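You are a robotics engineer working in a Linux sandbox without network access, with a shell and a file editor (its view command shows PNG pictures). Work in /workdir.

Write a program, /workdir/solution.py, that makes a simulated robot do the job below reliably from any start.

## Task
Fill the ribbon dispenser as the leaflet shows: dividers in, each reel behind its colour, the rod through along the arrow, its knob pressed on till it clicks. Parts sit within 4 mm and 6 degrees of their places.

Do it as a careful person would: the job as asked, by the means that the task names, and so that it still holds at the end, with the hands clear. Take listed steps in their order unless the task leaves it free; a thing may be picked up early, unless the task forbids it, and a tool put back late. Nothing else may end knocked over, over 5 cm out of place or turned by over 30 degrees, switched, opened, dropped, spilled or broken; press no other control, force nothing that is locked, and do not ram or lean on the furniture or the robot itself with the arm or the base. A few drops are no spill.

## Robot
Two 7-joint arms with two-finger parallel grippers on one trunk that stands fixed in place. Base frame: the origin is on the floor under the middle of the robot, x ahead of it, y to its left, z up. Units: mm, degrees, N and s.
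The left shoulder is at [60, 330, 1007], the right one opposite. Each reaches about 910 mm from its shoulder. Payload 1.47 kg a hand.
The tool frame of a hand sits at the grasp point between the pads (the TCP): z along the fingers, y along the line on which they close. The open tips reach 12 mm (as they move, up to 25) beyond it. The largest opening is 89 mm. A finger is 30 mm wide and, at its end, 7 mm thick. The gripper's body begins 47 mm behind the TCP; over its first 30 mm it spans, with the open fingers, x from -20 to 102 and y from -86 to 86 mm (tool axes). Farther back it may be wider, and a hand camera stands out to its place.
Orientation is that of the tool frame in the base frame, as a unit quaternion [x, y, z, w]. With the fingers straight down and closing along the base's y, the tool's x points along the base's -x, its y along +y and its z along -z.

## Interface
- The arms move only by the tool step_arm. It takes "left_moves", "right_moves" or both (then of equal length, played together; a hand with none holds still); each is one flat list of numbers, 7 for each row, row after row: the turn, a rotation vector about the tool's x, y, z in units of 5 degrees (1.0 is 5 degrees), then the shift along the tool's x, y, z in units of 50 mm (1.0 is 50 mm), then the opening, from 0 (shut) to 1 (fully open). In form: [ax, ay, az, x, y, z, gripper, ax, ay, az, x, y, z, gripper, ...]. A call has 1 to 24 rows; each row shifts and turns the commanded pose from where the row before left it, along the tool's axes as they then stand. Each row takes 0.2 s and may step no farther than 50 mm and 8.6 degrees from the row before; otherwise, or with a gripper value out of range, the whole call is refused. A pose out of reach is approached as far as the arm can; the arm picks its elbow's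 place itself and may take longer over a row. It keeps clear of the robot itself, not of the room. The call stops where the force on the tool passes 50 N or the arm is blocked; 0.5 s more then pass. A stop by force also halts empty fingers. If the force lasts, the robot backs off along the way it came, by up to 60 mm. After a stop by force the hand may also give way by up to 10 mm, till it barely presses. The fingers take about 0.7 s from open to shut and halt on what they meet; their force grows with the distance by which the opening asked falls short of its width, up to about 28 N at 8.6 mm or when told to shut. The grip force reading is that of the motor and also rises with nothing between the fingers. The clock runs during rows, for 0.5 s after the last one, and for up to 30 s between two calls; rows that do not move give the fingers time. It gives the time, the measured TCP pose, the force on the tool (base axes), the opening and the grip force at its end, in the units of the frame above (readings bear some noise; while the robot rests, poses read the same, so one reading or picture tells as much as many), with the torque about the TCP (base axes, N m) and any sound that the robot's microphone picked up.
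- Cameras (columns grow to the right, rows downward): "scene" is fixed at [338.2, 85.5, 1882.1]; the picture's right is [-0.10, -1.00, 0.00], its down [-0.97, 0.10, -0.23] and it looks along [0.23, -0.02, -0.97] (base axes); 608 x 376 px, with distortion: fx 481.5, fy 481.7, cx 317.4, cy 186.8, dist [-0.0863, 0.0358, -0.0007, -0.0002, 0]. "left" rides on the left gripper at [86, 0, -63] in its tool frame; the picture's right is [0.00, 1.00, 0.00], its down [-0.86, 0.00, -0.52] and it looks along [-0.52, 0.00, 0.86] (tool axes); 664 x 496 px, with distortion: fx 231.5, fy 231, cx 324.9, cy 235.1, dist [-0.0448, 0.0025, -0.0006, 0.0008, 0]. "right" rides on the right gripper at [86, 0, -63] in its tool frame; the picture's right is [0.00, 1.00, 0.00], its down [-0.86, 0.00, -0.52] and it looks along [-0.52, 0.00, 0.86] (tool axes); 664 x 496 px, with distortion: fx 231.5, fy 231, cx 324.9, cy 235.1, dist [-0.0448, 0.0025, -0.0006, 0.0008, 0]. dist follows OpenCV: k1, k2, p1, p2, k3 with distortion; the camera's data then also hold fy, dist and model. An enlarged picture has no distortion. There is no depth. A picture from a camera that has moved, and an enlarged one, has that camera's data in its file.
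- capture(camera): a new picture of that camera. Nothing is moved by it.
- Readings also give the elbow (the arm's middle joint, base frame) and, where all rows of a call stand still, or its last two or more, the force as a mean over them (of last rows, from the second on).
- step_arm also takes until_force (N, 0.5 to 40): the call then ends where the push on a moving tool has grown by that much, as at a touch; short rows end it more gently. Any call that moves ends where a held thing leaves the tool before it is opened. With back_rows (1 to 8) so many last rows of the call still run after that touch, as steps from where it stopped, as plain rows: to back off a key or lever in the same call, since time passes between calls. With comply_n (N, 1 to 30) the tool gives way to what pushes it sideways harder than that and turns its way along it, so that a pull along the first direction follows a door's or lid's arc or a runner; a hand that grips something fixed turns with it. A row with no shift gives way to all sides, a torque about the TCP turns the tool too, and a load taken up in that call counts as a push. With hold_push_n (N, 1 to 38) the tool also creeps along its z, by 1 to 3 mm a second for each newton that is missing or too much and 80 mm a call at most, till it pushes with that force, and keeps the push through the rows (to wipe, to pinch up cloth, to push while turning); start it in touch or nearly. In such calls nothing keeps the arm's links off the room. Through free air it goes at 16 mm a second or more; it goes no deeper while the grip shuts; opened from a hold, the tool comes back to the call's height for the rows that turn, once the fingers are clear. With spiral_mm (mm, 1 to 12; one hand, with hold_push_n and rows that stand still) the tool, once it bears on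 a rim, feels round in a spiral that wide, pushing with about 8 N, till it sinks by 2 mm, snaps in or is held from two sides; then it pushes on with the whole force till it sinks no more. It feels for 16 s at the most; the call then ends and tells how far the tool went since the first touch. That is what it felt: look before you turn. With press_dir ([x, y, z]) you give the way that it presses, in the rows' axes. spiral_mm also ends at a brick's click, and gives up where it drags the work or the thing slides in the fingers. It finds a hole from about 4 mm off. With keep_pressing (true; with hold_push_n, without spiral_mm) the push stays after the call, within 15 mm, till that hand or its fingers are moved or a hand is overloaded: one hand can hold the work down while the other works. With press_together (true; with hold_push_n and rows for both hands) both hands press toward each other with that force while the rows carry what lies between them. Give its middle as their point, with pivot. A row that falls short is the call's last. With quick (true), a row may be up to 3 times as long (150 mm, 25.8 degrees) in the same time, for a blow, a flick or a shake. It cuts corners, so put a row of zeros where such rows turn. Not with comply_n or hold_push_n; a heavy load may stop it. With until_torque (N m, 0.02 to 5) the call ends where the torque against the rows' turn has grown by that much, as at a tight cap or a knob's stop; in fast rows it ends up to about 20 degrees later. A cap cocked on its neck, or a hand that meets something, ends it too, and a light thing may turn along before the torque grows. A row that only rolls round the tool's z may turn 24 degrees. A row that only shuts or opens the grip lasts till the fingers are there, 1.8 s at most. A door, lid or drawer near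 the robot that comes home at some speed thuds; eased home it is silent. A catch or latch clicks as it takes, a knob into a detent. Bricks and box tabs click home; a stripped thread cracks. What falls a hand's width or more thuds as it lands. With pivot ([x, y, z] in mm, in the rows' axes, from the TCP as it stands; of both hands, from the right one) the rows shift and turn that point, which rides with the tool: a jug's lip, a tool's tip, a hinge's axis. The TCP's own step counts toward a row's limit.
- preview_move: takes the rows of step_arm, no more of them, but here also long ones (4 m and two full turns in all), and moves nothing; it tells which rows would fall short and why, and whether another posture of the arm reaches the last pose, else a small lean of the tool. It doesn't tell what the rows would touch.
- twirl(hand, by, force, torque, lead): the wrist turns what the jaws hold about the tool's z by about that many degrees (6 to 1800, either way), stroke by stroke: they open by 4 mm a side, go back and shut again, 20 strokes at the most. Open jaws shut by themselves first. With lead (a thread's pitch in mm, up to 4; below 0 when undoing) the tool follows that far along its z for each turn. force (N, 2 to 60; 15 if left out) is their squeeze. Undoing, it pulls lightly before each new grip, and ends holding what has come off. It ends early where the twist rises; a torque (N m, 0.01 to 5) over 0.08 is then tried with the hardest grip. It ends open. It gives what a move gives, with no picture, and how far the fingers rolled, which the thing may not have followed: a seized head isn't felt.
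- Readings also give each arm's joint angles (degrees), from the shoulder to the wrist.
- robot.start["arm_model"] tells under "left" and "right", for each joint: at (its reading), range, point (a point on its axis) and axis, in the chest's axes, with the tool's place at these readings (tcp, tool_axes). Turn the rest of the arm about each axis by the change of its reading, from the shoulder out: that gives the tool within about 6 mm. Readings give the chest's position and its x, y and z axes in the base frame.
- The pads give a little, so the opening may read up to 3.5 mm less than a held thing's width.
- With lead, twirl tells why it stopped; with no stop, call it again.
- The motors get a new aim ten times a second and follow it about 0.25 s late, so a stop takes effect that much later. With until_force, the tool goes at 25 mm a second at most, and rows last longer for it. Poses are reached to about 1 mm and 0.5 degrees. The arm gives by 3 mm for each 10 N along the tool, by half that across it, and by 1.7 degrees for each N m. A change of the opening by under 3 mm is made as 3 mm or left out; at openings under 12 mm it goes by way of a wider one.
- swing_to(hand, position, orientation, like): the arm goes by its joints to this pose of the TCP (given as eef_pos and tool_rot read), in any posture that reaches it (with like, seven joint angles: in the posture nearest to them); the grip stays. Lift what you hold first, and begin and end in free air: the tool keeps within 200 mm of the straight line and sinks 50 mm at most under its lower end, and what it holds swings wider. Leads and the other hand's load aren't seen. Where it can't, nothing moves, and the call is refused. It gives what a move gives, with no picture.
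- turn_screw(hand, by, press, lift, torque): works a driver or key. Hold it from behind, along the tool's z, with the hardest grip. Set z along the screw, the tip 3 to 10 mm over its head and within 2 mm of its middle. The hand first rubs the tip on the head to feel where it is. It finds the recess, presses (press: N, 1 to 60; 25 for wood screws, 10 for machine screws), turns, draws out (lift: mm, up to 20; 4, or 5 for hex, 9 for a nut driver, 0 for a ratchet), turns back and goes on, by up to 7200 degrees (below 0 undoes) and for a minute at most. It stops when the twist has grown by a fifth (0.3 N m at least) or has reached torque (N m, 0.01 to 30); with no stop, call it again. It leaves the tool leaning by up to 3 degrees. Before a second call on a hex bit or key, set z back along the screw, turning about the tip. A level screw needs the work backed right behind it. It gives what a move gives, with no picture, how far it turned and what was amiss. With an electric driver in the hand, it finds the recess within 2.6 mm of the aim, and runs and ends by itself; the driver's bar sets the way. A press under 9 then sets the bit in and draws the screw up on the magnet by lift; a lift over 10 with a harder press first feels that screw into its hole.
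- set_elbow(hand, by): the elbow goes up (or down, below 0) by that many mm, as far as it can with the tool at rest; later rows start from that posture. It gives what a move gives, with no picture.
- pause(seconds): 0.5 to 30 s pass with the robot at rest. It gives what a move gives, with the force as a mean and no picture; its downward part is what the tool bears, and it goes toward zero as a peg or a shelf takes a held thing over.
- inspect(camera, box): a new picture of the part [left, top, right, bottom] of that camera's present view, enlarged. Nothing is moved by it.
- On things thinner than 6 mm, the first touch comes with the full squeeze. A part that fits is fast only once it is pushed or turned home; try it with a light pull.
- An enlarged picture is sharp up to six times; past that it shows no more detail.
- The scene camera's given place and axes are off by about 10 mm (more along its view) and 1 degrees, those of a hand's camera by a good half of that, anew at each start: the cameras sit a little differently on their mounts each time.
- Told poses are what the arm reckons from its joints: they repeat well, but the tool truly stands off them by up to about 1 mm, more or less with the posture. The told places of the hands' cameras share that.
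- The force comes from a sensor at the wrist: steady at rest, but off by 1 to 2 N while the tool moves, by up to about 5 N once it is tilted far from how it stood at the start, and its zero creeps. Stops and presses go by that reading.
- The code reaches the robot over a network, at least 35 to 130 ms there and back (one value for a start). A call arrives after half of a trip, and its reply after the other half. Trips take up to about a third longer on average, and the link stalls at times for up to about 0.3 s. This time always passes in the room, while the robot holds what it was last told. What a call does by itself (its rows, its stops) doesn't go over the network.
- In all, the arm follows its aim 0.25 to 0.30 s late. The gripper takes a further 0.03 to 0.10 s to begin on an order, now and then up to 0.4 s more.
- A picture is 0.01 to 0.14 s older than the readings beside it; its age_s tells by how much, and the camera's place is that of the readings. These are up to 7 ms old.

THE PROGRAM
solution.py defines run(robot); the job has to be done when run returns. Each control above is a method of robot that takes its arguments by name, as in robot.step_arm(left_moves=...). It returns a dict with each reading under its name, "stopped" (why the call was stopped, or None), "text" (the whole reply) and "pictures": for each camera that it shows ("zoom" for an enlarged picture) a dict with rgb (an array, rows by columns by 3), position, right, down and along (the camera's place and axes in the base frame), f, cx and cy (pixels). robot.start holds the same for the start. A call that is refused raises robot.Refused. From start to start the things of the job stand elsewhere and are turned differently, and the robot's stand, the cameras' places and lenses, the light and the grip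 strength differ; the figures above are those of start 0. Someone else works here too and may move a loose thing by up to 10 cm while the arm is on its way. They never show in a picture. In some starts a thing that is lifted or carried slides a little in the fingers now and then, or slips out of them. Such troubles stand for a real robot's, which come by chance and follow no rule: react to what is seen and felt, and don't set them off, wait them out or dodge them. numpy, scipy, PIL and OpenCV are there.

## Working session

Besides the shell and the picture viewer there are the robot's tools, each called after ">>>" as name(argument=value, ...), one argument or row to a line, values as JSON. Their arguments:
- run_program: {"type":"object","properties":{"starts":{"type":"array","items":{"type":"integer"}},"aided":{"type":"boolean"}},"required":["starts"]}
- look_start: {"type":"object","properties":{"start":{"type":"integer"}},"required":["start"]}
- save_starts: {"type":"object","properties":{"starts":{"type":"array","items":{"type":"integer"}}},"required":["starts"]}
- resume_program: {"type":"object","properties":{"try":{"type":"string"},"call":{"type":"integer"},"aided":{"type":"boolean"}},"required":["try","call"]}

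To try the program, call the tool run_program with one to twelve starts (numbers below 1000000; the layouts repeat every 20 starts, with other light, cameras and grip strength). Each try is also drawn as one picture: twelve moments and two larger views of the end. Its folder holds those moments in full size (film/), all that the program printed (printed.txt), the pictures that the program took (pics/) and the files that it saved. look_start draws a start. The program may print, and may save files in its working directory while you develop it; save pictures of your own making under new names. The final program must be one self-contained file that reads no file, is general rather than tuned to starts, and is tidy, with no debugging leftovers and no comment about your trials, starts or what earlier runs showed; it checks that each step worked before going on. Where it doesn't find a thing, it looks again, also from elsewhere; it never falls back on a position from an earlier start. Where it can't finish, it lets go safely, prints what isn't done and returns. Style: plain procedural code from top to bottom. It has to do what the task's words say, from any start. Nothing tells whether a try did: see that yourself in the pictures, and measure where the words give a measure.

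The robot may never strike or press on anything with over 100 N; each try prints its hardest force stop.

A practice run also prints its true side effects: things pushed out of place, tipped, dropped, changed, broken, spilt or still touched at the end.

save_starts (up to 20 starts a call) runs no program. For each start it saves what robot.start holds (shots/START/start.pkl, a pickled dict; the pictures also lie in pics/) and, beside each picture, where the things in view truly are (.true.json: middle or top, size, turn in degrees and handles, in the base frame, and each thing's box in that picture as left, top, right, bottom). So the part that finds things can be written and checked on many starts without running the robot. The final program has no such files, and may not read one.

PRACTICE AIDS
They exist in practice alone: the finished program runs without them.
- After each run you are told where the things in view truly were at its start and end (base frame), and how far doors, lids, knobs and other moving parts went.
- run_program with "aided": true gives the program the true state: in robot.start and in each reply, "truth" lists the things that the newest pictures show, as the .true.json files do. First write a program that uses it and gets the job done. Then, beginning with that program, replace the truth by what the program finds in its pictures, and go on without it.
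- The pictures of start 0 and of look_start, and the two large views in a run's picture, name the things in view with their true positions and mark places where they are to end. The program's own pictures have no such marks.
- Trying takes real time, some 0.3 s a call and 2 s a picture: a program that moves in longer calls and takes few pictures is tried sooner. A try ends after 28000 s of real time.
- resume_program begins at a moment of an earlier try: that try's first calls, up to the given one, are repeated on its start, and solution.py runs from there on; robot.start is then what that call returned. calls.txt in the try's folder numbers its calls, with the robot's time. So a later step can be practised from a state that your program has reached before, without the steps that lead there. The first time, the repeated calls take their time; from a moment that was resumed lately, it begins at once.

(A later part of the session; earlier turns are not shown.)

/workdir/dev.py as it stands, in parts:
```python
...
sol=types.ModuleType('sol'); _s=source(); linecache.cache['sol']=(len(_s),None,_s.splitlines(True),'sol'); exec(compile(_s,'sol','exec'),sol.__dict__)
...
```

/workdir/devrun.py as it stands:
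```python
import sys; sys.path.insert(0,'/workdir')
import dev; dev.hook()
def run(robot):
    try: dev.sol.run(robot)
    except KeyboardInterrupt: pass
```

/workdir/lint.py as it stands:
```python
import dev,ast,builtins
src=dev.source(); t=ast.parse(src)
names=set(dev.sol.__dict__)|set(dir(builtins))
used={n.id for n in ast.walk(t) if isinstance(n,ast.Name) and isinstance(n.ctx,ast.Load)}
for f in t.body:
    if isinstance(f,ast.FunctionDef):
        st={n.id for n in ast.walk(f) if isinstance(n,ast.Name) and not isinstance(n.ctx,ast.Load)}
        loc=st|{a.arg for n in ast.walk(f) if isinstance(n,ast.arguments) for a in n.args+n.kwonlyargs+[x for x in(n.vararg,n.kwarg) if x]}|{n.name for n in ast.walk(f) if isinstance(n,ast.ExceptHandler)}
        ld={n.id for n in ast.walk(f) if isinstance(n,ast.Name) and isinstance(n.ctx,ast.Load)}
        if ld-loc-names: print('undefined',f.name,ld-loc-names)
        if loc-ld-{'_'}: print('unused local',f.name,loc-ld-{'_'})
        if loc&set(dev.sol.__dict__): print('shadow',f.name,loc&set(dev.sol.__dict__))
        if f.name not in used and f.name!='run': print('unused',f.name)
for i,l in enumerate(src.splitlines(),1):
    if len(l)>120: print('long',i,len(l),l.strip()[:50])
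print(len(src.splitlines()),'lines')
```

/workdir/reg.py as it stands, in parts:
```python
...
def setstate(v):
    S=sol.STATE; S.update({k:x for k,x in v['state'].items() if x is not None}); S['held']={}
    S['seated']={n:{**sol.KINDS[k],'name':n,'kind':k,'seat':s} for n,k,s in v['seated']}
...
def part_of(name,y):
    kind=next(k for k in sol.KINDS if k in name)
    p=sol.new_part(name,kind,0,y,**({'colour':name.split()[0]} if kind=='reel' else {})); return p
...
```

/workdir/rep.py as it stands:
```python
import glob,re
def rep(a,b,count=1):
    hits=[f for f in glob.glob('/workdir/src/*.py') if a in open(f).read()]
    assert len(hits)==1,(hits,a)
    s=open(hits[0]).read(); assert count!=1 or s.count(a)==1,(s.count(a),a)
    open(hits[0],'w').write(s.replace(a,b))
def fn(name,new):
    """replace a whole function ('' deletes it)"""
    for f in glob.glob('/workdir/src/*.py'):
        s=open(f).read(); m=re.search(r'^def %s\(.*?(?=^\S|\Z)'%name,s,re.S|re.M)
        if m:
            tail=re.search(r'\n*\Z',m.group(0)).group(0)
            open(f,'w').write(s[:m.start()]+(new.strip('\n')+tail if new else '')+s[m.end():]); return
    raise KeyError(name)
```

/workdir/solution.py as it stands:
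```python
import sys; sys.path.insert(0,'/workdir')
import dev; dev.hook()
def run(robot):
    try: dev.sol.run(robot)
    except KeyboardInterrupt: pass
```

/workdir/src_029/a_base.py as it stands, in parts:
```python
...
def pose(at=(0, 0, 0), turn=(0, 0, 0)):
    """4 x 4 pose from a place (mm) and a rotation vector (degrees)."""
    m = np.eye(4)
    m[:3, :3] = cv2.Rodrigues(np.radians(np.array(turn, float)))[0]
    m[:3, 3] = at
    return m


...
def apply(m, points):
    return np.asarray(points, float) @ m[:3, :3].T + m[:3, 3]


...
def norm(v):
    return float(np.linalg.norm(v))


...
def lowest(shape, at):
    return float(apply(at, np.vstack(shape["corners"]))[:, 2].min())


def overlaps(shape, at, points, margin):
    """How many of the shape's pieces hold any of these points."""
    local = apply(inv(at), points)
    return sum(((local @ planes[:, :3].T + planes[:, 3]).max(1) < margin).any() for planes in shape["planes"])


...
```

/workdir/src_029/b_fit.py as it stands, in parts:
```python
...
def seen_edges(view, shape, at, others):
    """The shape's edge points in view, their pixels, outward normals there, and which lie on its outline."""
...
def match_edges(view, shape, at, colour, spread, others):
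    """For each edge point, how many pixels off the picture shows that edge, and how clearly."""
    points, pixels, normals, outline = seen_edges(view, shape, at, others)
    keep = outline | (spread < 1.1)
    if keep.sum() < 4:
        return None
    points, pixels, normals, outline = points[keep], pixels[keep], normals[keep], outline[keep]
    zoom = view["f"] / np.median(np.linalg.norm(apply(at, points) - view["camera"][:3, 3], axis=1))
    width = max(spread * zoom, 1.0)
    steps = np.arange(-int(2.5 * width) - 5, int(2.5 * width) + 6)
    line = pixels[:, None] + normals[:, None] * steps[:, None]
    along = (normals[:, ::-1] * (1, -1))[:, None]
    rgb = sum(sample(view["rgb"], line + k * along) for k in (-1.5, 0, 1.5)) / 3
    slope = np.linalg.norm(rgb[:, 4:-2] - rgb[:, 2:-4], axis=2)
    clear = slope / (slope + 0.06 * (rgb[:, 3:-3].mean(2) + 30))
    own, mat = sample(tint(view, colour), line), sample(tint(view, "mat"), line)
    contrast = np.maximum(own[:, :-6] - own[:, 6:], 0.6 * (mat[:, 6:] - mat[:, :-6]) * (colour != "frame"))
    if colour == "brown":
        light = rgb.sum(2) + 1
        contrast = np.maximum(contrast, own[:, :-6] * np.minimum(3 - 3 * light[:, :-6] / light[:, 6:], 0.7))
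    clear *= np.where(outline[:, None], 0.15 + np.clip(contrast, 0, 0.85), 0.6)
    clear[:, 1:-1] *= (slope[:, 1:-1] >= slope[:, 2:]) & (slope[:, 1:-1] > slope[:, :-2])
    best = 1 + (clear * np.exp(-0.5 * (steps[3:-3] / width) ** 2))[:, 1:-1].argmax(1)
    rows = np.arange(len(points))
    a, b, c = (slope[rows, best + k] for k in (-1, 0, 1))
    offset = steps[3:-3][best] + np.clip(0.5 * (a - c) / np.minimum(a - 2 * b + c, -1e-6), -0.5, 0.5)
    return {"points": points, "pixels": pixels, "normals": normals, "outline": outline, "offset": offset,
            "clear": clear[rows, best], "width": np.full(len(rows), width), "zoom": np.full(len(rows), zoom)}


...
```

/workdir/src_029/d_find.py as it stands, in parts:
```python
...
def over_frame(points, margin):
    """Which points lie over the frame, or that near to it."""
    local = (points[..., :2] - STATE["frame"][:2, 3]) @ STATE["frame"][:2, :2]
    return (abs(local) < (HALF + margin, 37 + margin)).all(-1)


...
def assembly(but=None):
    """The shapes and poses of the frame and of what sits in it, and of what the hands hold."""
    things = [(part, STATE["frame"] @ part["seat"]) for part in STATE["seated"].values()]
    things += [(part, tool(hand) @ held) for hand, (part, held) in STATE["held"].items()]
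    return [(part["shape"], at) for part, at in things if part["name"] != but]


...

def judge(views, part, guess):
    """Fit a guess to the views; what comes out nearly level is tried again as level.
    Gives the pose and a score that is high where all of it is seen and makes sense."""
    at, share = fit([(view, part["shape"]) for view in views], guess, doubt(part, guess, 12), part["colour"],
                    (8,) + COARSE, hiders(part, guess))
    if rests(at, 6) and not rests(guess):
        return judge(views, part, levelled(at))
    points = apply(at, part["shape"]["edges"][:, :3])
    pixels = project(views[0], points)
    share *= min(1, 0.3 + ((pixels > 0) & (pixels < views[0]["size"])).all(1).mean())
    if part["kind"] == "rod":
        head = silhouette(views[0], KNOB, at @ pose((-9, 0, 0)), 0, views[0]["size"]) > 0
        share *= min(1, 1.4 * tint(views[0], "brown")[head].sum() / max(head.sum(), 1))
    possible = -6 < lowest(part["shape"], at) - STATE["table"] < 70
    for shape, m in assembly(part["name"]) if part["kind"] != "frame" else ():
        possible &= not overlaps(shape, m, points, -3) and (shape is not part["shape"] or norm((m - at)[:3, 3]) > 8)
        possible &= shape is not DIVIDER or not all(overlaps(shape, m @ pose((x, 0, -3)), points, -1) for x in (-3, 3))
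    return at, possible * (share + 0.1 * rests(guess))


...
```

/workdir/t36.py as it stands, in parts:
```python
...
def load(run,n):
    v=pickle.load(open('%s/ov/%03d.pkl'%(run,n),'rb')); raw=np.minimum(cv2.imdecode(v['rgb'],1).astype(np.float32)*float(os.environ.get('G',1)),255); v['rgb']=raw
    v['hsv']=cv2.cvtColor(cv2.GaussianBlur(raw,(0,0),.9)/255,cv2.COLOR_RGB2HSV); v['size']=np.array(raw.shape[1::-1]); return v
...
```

View /workdir/my/a1.png

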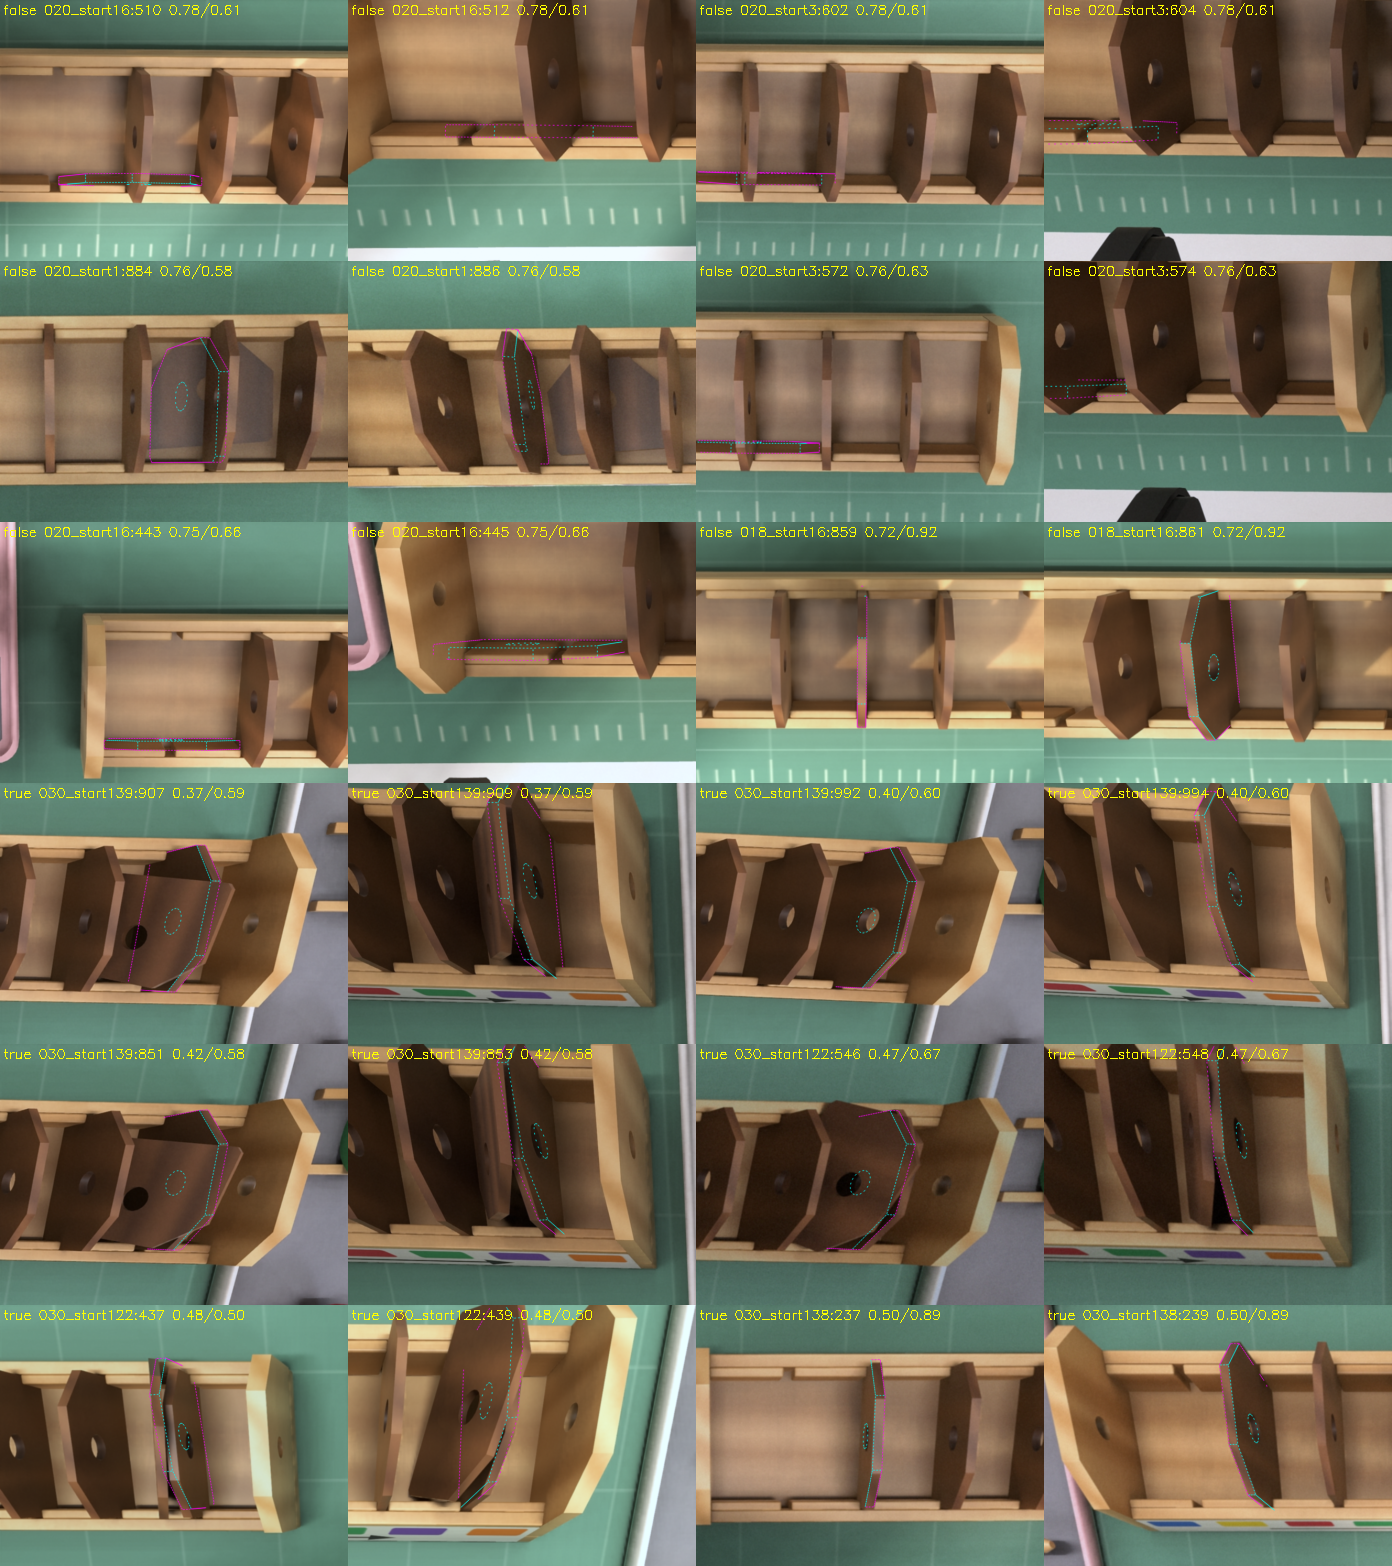

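```bash
cd /workdir && cat > e1.py <<'E'
from rep import *
rep('''    clear = slope / (slope + 0.06 * (rgb[:, 3:-3].mean(2) + 30))
''','''    sharp = slope / (slope + 0.06 * (rgb[:, 3:-3].mean(2) + 30))
''')
rep('''    clear *= np.where(outline[:, None], 0.15''','''    clear = sharp * np.where(outline[:, None], 0.15''')
rep('''            "clear": clear[rows, best], "width": np.full(len(rows), width), "zoom": np.full(len(rows), zoom)}
''','''            "clear": clear[rows, best], "sharp": sharp[rows, best] * (clear[rows, best] > 0),
            "width": np.full(len(rows), width), "zoom": np.full(len(rows), zoom)}
''')
rep('''def judge(views, part, guess):''','''def novelty(views, at, others):
    """The share of a divider's edges that show, in any colour, where the frame and what sits in it have none."""
    shown = count = 0
    for view in views:
        m = match_edges(view, DIVIDER, at, "brown", 0.7, [*others, *view["hidden by"]])
        count += max(0.8 * len(seen_edges(view, DIVIDER, at, ())[0]), 8)
        if "known" not in view:
            view["known"] = np.vstack([np.hstack(seen_edges(view, *other, ())[1:3]) for other in others])
        if m:
            gaps, normals = (m["pixels"][:, None] - view["known"][:, :2]) / m["zoom"][0], view["known"][:, 2:]
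            old = (abs((gaps * normals).sum(2)) < 1.2) & (np.linalg.norm(gaps, axis=2) < 3.5)
            new = ~(old & (abs(m["normals"] @ normals.T) > 0.94)).any(1)
            shown += (new & (m["sharp"] > 0.5) & (abs(m["offset"]) < 1.2 * m["zoom"])).sum()
    return min(shown / count, 1)


def judge(views, part, guess):''')
rep('''    possible = -6 < lowest(part["shape"], at) - STATE["table"] < 70
''','''    inside = part["kind"] not in ("frame", "rod") and over_frame(at[:3, 3], -10)
    if inside and part["kind"] == "divider":
        share = 0.5 * share + 0.55 * novelty(views, at, assembly(part["name"]))
    possible = 10 * inside - 6 < lowest(part["shape"], at) - STATE["table"] < 70
''')
E
python3 e1.py; cat > t56.py <<'E'
from reg import *
C=pickle.load(open('my/t52.pkl','rb'))
def one(c):
    V=[view(c['run'],c[k]) for k in'ab']; setstate(V[1]); part=part_of('divider x',0); M=c['M']; P=apply(M,DIVIDER['edges'][:,:3])
    ok=all(s is not DIVIDER or not all(overlaps(s,m@pose((x,0,-3)),P,-1) for x in(-3,3)) for s,m in sol.assembly()) and lowest(DIVIDER,M)-sol.STATE['table']>4
    return c['q'],sol.novelty(V,M,sol.assembly()),sol.novelty(V[:1],M,sol.assembly()),ok
if __name__=='__main__':
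    R=np.array(Pool(2).map(one,C,8),float); lab=np.array([c['label'] for c in C]); print('ok',[R[lab==l,3].mean() for l in('true','near','false')])
    for a,b in((1,0),(0,1),(.5,.55),(.3,.75)):
        q=(a*R[:,0]+b*R[:,1])*R[:,3]; t,f=q[lab=='true'],q[lab=='false']; print(a,b,'auc %.3f'%(t[:,None]>f).mean())
        for l in('true','near','false'): print('  ',l,np.percentile(q[lab==l],[0,3,10,25,50,75,90,97,100]))
    print('one view',np.percentile(R[lab=='true',2],[0,3,10,25,50]))
E
python3 t56.py
```

```text
ok [np.float64(0.9753086419753086), np.float64(0.725), np.float64(0.5979381443298969)]
1 0 auc 0.887
   true [0.   0.5  0.59 0.63 0.76 0.92 0.96 1.01 1.04]
   near [0.   0.   0.   0.   0.45 0.57 0.61 0.67 0.78]
   false [0.   0.   0.   0.   0.38 0.55 0.66 0.96 1.06]
0 1 auc 0.955
   true [0.   0.43 0.6  0.73 0.95 1.   1.   1.   1.  ]
   near [0.   0.   0.   0.   0.36 0.52 0.61 0.66 0.72]
   false [0.   0.   0.   0.   0.13 0.28 0.53 0.7  0.83]
0.5 0.55 auc 0.945
   true [0.   0.53 0.64 0.73 0.89 1.   1.02 1.03 1.04]
   near [0.   0.   0.   0.   0.41 0.56 0.64 0.7  0.72]
   false [0.   0.   0.   0.   0.29 0.42 0.65 0.79 0.87]
0.3 0.75 auc 0.952
   true [0.   0.5  0.64 0.75 0.94 1.01 1.03 1.04 1.05]
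   near [0.   0.   0.   0.   0.4  0.56 0.63 0.7  0.73]
   false [0.   0.   0.   0.   0.25 0.38 0.63 0.77 0.84]
one view [0.41 0.47 0.55 0.81 0.99]
```

```bash
cd /workdir && ls && wc -l src/* && python3 lint.py; cat devmode.sh final.sh
```

```text
__pycache__
cal_fing.pkl
cal_frames.pkl
cal_mounts.pkl
dev.py
devmode.sh
devrun.py
e1.py
final.sh
frame_x.npy
ft.py
ft2.py
g_fing.pkl
g_fing.py
g_frame.py
g_parts.py
geo.py
gfit.py
inject_off.json
lg.sh
lg2.sh
lib0.py
lib1.py
lint.py
m1.py
mont.py
my
pics
reg.py
rep.py
res.py
runs
shots
slips.py
solution.py
src
src_016
src_019
src_023
src_029
src_planA
start0
t1.py
t10.py
t11.py
t12.py
t13.py
t14.py
t15.py
t16.py
t17.py
t18.py
t19.py
t2.py
t20.py
t21.py
t22.py
t23.py
t24.py
t25.py
t26.py
t27.py
t28.py
t3.py
t30.py
t31.py
t32.py
t33.py
t34.py
t35.py
t36.py
t37.py
t38.py
t39.py
t4.py
t40.py
t41.py
t42.py
t43.py
t44.py
t45.py
t46.py
t47.py
t48.py
t49.py
t5.py
t50.py
t51.py
t52.py
t53.py
t54.py
t55.py
t56.py
t6.py
t7.py
t8.py
t9.py
tchk.py
tcol.py
treach.py
  123 src/a_base.py
   75 src/a_model.py
  189 src/b_fit.py
  271 src/c_robot.py
  342 src/d_find.py
  300 src/e_hand.py
  251 src/f_steps.py
   63 src/z_run.py
 1614 total
1614 lines
#!/bin/bash
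cd /workdir; cp devrun.py solution.py
#!/bin/bash
cd /workdir; cat src/*.py > solution.py; python -c "import solution" && wc -l solution.py
```

```bash
cd /workdir && cat src/a_base.py src/a_model.py src/b_fit.py
```

```text
from functools import lru_cache
from itertools import product

import cv2
import numpy as np
from scipy.ndimage import binary_opening
from scipy.optimize import linear_sum_assignment
from scipy.spatial import ConvexHull
from scipy.spatial.transform import Rotation


# ---------------------------------------------------------------- poses and shapes

def pose(at=(0, 0, 0), turn=(0, 0, 0)):
    """4 x 4 pose from a place (mm) and a rotation vector (degrees)."""
    m = np.eye(4)
    m[:3, :3] = cv2.Rodrigues(np.radians(np.array(turn, float)))[0]
    m[:3, 3] = at
    return m


def inv(m):
    return np.linalg.inv(m)


def apply(m, points):
    return np.asarray(points, float) @ m[:3, :3].T + m[:3, 3]


def turn_of(m):
    return Rotation.from_matrix(m[:3, :3]).as_rotvec(degrees=True)


def norm(v):
    return float(np.linalg.norm(v))


def unit(v):
    return np.asarray(v, float) / np.maximum(np.linalg.norm(v, axis=-1, keepdims=True), 1e-9)


def wrap(angle):
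    return (angle + 180) % 360 - 180


def bearing(v):
    return float(np.degrees(np.arctan2(v[1], v[0])))


def lean_of(axis):
    """The angle between a direction and straight up."""
    return float(np.degrees(np.arccos(np.clip(axis[2], -1, 1))))


def solid(corners, gap):
    """Convex body. Each edge sample is a row: point, direction and the normals of the two faces."""
    corners = np.array(corners, float)
    hull = ConvexHull(corners)
    edges = []
    for i, face in enumerate(hull.simplices):
        for k, j in enumerate(hull.neighbors[i]):
            n1, n2 = hull.equations[i, :3], hull.equations[j, :3]
            if j > i and n1 @ n2 < 0.99999:
                a, b = corners[np.delete(face, k)]
                count = max(1, int(norm(b - a) / gap))
                edges += [[*(a + (b - a) * (t + 0.5) / count), *unit(b - a), *n1, *n2] for t in range(count)]
    return {"corners": [corners], "planes": [np.unique(hull.equations.round(5), axis=0)], "edges": np.array(edges)}


def prism(x0, x1, outline, gap):
    return solid([(x, y, z) for x in (x0, x1) for y, z in outline], gap)


def block(x0, x1, y0, y1, z0, z1, gap=5):
    return prism(x0, x1, [(y0, z0), (y1, z0), (y1, z1), (y0, z1)], gap)


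def lathe(profile, gap):
    """Round body about x from (x, radius) pairs."""
    angles = np.arange(32) * np.pi / 16
    return solid([(x, r * np.cos(a), r * np.sin(a)) for x, r in profile for a in angles], gap)


def rim(x, radius, facing):
    """The edge of a round hole about x."""
    rows = [[x, radius * np.cos(a), radius * np.sin(a), 0, -np.sin(a), np.cos(a), facing, 0, 0,
             0, -np.cos(a), -np.sin(a)] for a in np.arange(16) * np.pi / 8]
    return {"corners": [], "planes": [], "edges": np.array(rows)}


def join(*parts):
    """One shape from several, less the edges where they meet."""
    edges = []
    for part in parts:
        free = np.ones(len(part["edges"]), bool)
        for planes in (p for other in parts if other is not part and part["planes"] for p in other["planes"]):
            free &= (part["edges"][:, :3] @ planes[:, :3].T + planes[:, 3]).max(1) > 0.02
        edges.append(part["edges"][free])
    return {"corners": [c for part in parts for c in part["corners"]],
            "planes": [p for part in parts for p in part["planes"]], "edges": np.vstack(edges)}


def lowest(shape, at):
    return float(apply(at, np.vstack(shape["corners"]))[:, 2].min())


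def overlaps(shape, at, points, margin):
    """How many of the shape's pieces hold any of these points."""
    local = apply(inv(at), points)
    return sum(((local @ planes[:, :3].T + planes[:, 3]).max(1) < margin).any() for planes in shape["planes"])


def blocked(shape, points, eye):
    """Which points the shape hides from the eye, all in the shape's own axes."""
    hidden = np.zeros(len(points), bool)
    for planes in shape["planes"]:
        a = points @ planes[:, :3].T + planes[:, 3] + 0.05
        b = planes[:, :3] @ eye + planes[:, 3] + 0.05
        t = a / np.where(a == b, 1e-9, a - b)
        enter = np.where((a > 0) & (b <= 0), t, 0).max(1)
        leave = np.where((a <= 0) & (b > 0), t, 1).min(1)
        hidden |= (enter < leave) & ~((a > 0) & (b > 0)).any(1)
    return hidden


def gripper(opening):
    """The fingers as the hand's camera sees them, and the edge of the gripper's body where their links lie behind."""
    z = tip_reach(opening)
    parts = []
    for side in (-1, 1):
        y = side * opening / 2
        pad = [(k * x, y + side * t, z - back) for t in (0.05, 2) for k in (-1, 1)
               for x, back in ((14.6, 1.8), (12.8, 0), (14.6, 35.5), (12.8, 37.3))]
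        back = join(block(-16, 16, y + side * 2, y + side * 7, z - 39, z - 1.4, 1.5),
                    block(-7.8, 7.8, y + side * 7, y + side * 14, z - 39, z - 10.2, 1.5))
        back["edges"] = back["edges"][back["edges"][:, 2] > z - 27]
        parts += [solid(pad, 1.5), back]
    body = np.array([[24.45, y, -46.5, 0, 1, 0, 0, 0, -1, -1, 0, 0] for y in np.arange(-22, 22.1, 0.8)])
    return join(*parts, {"corners": [], "planes": [], "edges": body[abs(body[:, 1]) > opening / 4 + 7]})


@lru_cache
def bulk(opening, camera=False):
    """The room that a hand takes, with a little to spare."""
    z = tip_reach(opening)
    parts = [block(-38, 26, -55, 55, -260, -45, 999)] + [block(26, 105, -28, 28, -88, -44, 999)] * camera
    for side in (-1, 1):
        y = side * opening / 2
        parts += [block(-16.8, 16.8, y - side * 0.3, y + side * 8, z - 42, z + 0.8, 999),
                  solid([(x, y + side * t, z - 9.5) for x in (-9, 9) for t in (2, 15)]
                        + [(x, side * t, -46) for x in (-19, 19) for t in (2 + opening / 5, 66 + opening / 4)], 999)]
    return {"planes": [planes for part in parts for planes in part["planes"]]}


def outposts(opening):
    """The points of a hand that would meet something first: finger tips, links, body, camera and wrist."""
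    z, y = tip_reach(opening), opening / 2
    half = [(x, y + t, z) for x in (-15, -7.5, 0, 7.5, 15) for t in (1, 7)] + [(x, y + 14, z - 11) for x in (-9, 9)]
    half += [(x, 64 + y / 2, -47) for x in (-20, 20)]
    half += [(102, 25, -47), (102, 25, -85), (-45, 45, -120), (-50, 50, -250)]
    return np.array(half + [(x, -y, z) for x, y, z in half])


def tip_reach(opening):
    """How far the finger tips stand beyond the TCP; the fingers swing on 55 mm links."""
    return float(np.sqrt(55 ** 2 - (opening / 2 - 9) ** 2) - 30.95)


# The parts. Each has its origin on the rod's line, x along that line and z up.
AXIS = 36
HALF = 120
SLOTS = (-76, -38, 0, 38, 76)
BAYS = (-95, -57, -19, 19, 57, 95)
ROD_LENGTH = 254.5
FRAME = join(
    block(-120, 120, -37, 37, -36, -26, 6),
    *[prism(k * 112, k * 120, [(-37, -26), (37, -26), (37, 6), (21, 20), (-21, 20), (-37, 6)], 4) for k in (-1, 1)],
    *[block(-112, 112, k * 32, k * 37, -26, -10.5, 6) for k in (-1, 1)],
    *[block(max(x - 16.5, -112), x + 16.5 + (x > 90) / 2, k * 27.5, k * 32, -26, -11, 4)
      for x in BAYS for k in (-1, 1)],
    *[rim(k * x, 4.5, k * facing) for x, facing in ((112, -1), (120, 1)) for k in (-1, 1)])
DIVIDER = join(prism(-2, 2, [(-28.7, -26), (28.7, -26), (30.9, -23.8), (30.9, 6), (15, 20), (-15, 20), (-30.9, 6),
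                             (-30.9, -23.8)], 1.3), rim(-2, 5.5, -1), rim(2, 5.5, 1))
RACK = block(-8, 8, -33, 33, -27, -8)
REEL = join(lathe([(-10, 26), (-9, 26)], 2), lathe([(-9, 23.5), (9, 23.5)], 2), lathe([(9, 26), (10, 26)], 2),
            *[rim(k * 10, r, k) for k in (-1, 1) for r in (9, 14)])
ROD = join(lathe([(-18, 9), (-16, 11), (-1, 11), (0, 10)], 1.5),
           lathe([(0, 4), (ROD_LENGTH - 5.5, 4), (ROD_LENGTH, 1.8)], 3))
KNOB = join(lathe([(-9.5, 10), (-8.5, 11), (7.5, 11), (9.5, 9)], 1.2), rim(-9.5, 4.9, -1))

# Colours as hue, the doubt in it, and the least and the most saturation.
COLOURS = {"mat": (149, 23, 0.15, 0.46), "wood": (36, 8.5, 0.2, 0.68), "brown": (20.5, 7, 0.18, 0.8),
           "timber": (29, 15, 0.18, 0.68), "red": (-3, 11, 0.42, 1.2), "orange": (25, 10, 0.57, 1.2),
           "yellow": (52, 13, 0.48, 1.2), "green": (131, 12, 0.33, 1.2), "blue": (219, 16, 0.32, 1.2),
           "purple": (270, 20, 0.26, 1.2)}
MAT = np.float32([0.69, 1, 0.871])
RIBBONS = ("red", "orange", "yellow", "green", "blue", "purple")
ABOUT = pose(turn=(0, 0, 180))


# ---------------------------------------------------------------- fitting shapes to pictures

COARSE = (5, 3, 2, 1.3, 0.8, 0.5, 0.3, 0.25)
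FINE = (0.8, 0.5, 0.3, 0.25, 0.2)


def project(view, points):
    local = apply(inv(view["camera"]), points)
    return local[..., :2] / np.maximum(local[..., 2:], 1.0) * view["f"] + view["centre"]


def on_level(view, pixels, height):
    """Where the rays through these pixels meet a level plane."""
    flat = (np.asarray(pixels, float) - view["centre"]) / view["f"]
    rays = np.concatenate([flat, np.ones_like(flat[..., :1])], -1) @ view["camera"][:3, :3].T
    eye = view["camera"][:3, 3]
    return eye + rays * (height - eye[2]) / np.minimum(rays[..., 2:], -0.05)


def sample(image, pixels):
    pixels = pixels.astype(np.float32)
    return cv2.remap(image, pixels[..., 0], pixels[..., 1], cv2.INTER_LINEAR, borderMode=cv2.BORDER_REPLICATE)


def tint(view, colour):
    """How surely each pixel has that colour, from 0 to 1. Brown is yellower in the shade, and pale wood in glare;
    orange is more vivid than brown. Against the frame, whose shade is brown too, the darker and redder counts more."""
    if colour not in view["tints"]:
        hue, saturation, value = cv2.split(view["hsv"])
        if colour == "black":
            sure = (0.36 - value) / 0.12
        elif colour == "finger":
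            sure = (1.3 * np.percentile(value, 8) + 0.18 - value) / 0.12
        elif colour == "frame":
            sure = np.maximum(tint(view, "wood"), 0.7 * (1 - tint(view, "mat")) * (1 - tint(view, "black")))
        else:
            middle, width, least, most = COLOURS[colour]
            vivid = (saturation + 0.4 * value - 0.82) / 0.06
            limits = [(saturation - least) / 0.06, (most - saturation) / 0.06] + [vivid] * (colour == "orange")
            if colour == "brown":
                limits += [3 - vivid, np.where(view["over frame"], (29 - hue + 8 * saturation - 12 * value) / 9, 1)]
                hue = np.clip(middle, hue - np.maximum(100 * (0.33 - value), 5 * view["over frame"]), hue)
            elif colour in ("wood", "timber"):
                hue = np.clip(middle, hue - 130 * np.maximum(value - 0.8, 0), hue)
            sure = np.min([(width - abs(wrap(hue - middle))) / 3, *limits], axis=0) + 0.5
        view["tints"][colour] = np.clip(sure, 0, 1).astype(np.float32)
    return view["tints"][colour]


def seen_edges(view, shape, at, others):
    """The shape's edge points in view, their pixels, outward normals there, and which lie on its outline."""
    eye = apply(inv(at), view["camera"][:3, 3])
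    edges = shape["edges"]
    sight = unit(eye - edges[:, :3])
    front1, front2 = (edges[:, 6:9] * sight).sum(1), (edges[:, 9:] * sight).sum(1)
    sharp = (edges[:, 6:9] * edges[:, 9:]).sum(1) < 0.9
    pixels = project(view, apply(at, edges[:, :3]))
    height, width = view["rgb"].shape[:2]
    keep = ((front1 * front2 <= 0) | (sharp & (front1 > 0))) & (abs((edges[:, 3:6] * sight).sum(1)) < 0.97)
    keep &= (pixels > 4).all(1) & (pixels < (width - 5, height - 5)).all(1)
    keep[keep] = ~blocked(shape, edges[keep, :3], eye)
    for other, where in others:
        into = inv(where) @ at
        keep[keep] = ~blocked(other, apply(into, edges[keep, :3]), apply(into, eye))
    edges, sight, pixels = edges[keep], sight[keep], pixels[keep]
    out = unit(np.cross(edges[:, 3:6], sight))
    out *= np.where((out * (edges[:, 6:9] + edges[:, 9:])).sum(1) < 0, -1, 1)[:, None]
    outline = ~blocked(shape, eye + 3 * (edges[:, :3] + 0.4 * out - eye), eye)
    normals = unit(project(view, apply(at, edges[:, :3] + 0.1 * edges[:, 3:6])) - pixels)[:, ::-1] * (1, -1)
    away = project(view, apply(at, edges[:, :3] + 0.1 * out)) - pixels
    return edges[:, :3], pixels, normals * np.where((normals * away).sum(1) < 0, -1, 1)[:, None], outline


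def match_edges(view, shape, at, colour, spread, others):
    """For each edge point, how many pixels off the picture shows that edge, and how clearly."""
    points, pixels, normals, outline = seen_edges(view, shape, at, others)
    keep = outline | (spread < 1.1)
    if keep.sum() < 4:
        return None
    points, pixels, normals, outline = points[keep], pixels[keep], normals[keep], outline[keep]
    zoom = view["f"] / np.median(np.linalg.norm(apply(at, points) - view["camera"][:3, 3], axis=1))
    width = max(spread * zoom, 1.0)
    steps = np.arange(-int(2.5 * width) - 5, int(2.5 * width) + 6)
    line = pixels[:, None] + normals[:, None] * steps[:, None]
    along = (normals[:, ::-1] * (1, -1))[:, None]
    rgb = sum(sample(view["rgb"], line + k * along) for k in (-1.5, 0, 1.5)) / 3
    slope = np.linalg.norm(rgb[:, 4:-2] - rgb[:, 2:-4], axis=2)
    sharp = slope / (slope + 0.06 * (rgb[:, 3:-3].mean(2) + 30))
    own, mat = sample(tint(view, colour), line), sample(tint(view, "mat"), line)
    contrast = np.maximum(own[:, :-6] - own[:, 6:], 0.6 * (mat[:, 6:] - mat[:, :-6]) * (colour != "frame"))
    if colour == "brown":
        light = rgb.sum(2) + 1
        contrast = np.maximum(contrast, own[:, :-6] * np.minimum(3 - 3 * light[:, :-6] / light[:, 6:], 0.7))
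    clear = sharp * np.where(outline[:, None], 0.15 + np.clip(contrast, 0, 0.85), 0.6)
    clear[:, 1:-1] *= (slope[:, 1:-1] >= slope[:, 2:]) & (slope[:, 1:-1] > slope[:, :-2])
    best = 1 + (clear * np.exp(-0.5 * (steps[3:-3] / width) ** 2))[:, 1:-1].argmax(1)
    rows = np.arange(len(points))
    a, b, c = (slope[rows, best + k] for k in (-1, 0, 1))
    offset = steps[3:-3][best] + np.clip(0.5 * (a - c) / np.minimum(a - 2 * b + c, -1e-6), -0.5, 0.5)
    return {"points": points, "pixels": pixels, "normals": normals, "outline": outline, "offset": offset,
            "clear": clear[rows, best], "sharp": sharp[rows, best] * (clear[rows, best] > 0),
            "width": np.full(len(rows), width), "zoom": np.full(len(rows), zoom)}


def fit(sights, at, freedom, colour, spreads, others=()):
    """Refine a pose from (view, shape) pairs. Freedom is the doubt in its own x, y, z, then in the turns about them.
    Gives the pose and the share of its outline that the pictures bear out."""
    freedom = np.maximum(np.array(freedom, float), 1e-4)
    x = np.zeros(6)
    for spread in spreads:
        now = at @ pose(x[:3], x[3:])
        nudged = [at @ pose(y[:3], y[3:]) for y in x + 0.01 * np.eye(6)]
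        found = []
        for view, shape in sights:
            m = match_edges(view, shape, now, colour, spread, [*others, *view["hidden by"]])
            if m:
                m["rate"] = np.stack([((project(view, apply(n, m["points"])) - m["pixels"]) * m["normals"]).sum(1)
                                      for n in nudged], 1) / 0.01
                found.append(m)
        if not found:
            return now, 0.0
        m = {key: np.concatenate([f[key] for f in found]) for key in found[0]}
        step = np.zeros(6)
        for cut in (2.5, 1.5, 1.0, 0.8, 0.8, 0.8):
            miss = m["offset"] - m["rate"] @ step
            weight = m["clear"] ** 2 / (1 + (miss / (cut * m["width"])) ** 2) ** 2 / m["width"] ** 2
            normal = m["rate"].T @ (m["rate"] * weight[:, None]) + np.diag(freedom ** -2)
            step = np.linalg.solve(normal, m["rate"].T @ (weight * m["offset"]) - x / freedom ** 2)
        x += step
    good = (m["clear"] > 0.25) & (abs(miss) < np.maximum(0.6 * m["zoom"], 1.2))
    return at @ pose(x[:3], x[3:]), float(good[m["outline"]].sum() / max(m["outline"].sum(), 8))


def best_fit(sights, tries, freedom, colour, others=()):
    """The best fit from several guesses; a later guess has to be clearly better."""
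    fits = [fit(sights, guess, freedom, colour, COARSE, others) for guess in tries]
    return next(f for f in fits if f[1] >= max(share for _, share in fits) - 0.04)


def silhouette(view, shape, at, corner, size):
    mask = np.zeros(size[::-1], np.uint8)
    for corners in shape["corners"]:
        outline = cv2.convexHull(np.int32(16 * (project(view, apply(at, corners)) - corner)))
        cv2.fillConvexPoly(mask, outline, 1, shift=4)
    return mask


def rummage(views, shape, colour, around, others):
    """Search at random about a place for poses whose silhouettes cover much of the colour and little else.
    Many groups of poses improve side by side. Gives the best of each, best first."""
    chance = np.random.default_rng(0)
    hull = ConvexHull(np.vstack(shape["corners"]))
    faces = hull.points[hull.simplices]
    areas = np.linalg.norm(np.cross(faces[:, 1] - faces[:, 0], faces[:, 2] - faces[:, 0]), axis=1)
    drawn = np.searchsorted(np.cumsum(areas), (np.arange(240) + 0.5) / 240 * areas.sum())
    points, normals = np.einsum("pk,pkj->pj", chance.dirichlet((1, 1, 1), 240), faces[drawn]), hull.equations[drawn, :3]
    images = [tint(view, colour) - 0.8 * cv2.blur(tint(view, colour), (121, 121)) - 0.2 for view in views]
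    for (view, image), (other, at) in product(zip(views, images), others):
        image[silhouette(view, other, at, 0, view["size"]) > 0] *= other is FRAME
    groups, each = 48, 40
    turns, places = np.tile(np.eye(3), (groups, 1, 1)), np.tile(around, (groups, 1))
    for size in (12, 6, 5, 4, 3, 3, 2, 2, 1.5, 1.5, 1, 1):
        steps = chance.normal(0, size, (groups * each, 6)) * (np.arange(groups * each) % each > 0)[:, None]
        turns = Rotation.from_rotvec(steps[:, 3:] * (0.05 if size < 12 else 1)).as_matrix() @ turns.repeat(each, 0)
        places = places.repeat(each, 0) + steps[:, :3]
        world = points @ turns.transpose(0, 2, 1) + places[:, None]
        scores = -np.clip(STATE["table"] - 1 - world[..., 2], 0, 3).sum(1)
        for view, image in zip(views, images):
            facing = np.einsum("nj,njk->nk", unit(view["camera"][:3, 3] - places), turns) @ normals.T
            scores += (np.maximum(facing, 0) * sample(image, project(view, world))).sum(1)
        best = scores.reshape(groups, each).argmax(1) + np.arange(groups) * each
        turns, places, scores = turns[best], places[best], scores[best]
    return [pose(places[k], turn_of(turns[k])) for k in np.argsort(-scores)]


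def likeness(view, image, shape, at, reach):
    """Slide the shape level, by up to reach pixels, to where its silhouette best covers the image's bright part."""
    pixels = project(view, apply(at, np.vstack(shape["corners"])))
    corner = pixels.min(0).astype(int) - 4
    size = np.minimum(pixels.max(0).astype(int) + 6 - corner, 500)
    inner = silhouette(view, shape, at, corner, size)
    ring = cv2.dilate(inner, np.ones((7, 7), np.uint8)) - inner
    window = cv2.warpAffine(image, np.float32(np.c_[np.eye(2), reach - corner]), tuple(size + 2 * reach))
    pattern = np.float32(inner / max(inner.sum(), 1) - ring / max(ring.sum(), 1))
    _, score, _, place = cv2.minMaxLoc(cv2.matchTemplate(window, pattern, cv2.TM_CCORR))
    origin = project(view, at[:3, 3]) + place - reach
    return score, pose(on_level(view, origin, at[2, 3]) - at[:3, 3]) @ at
```

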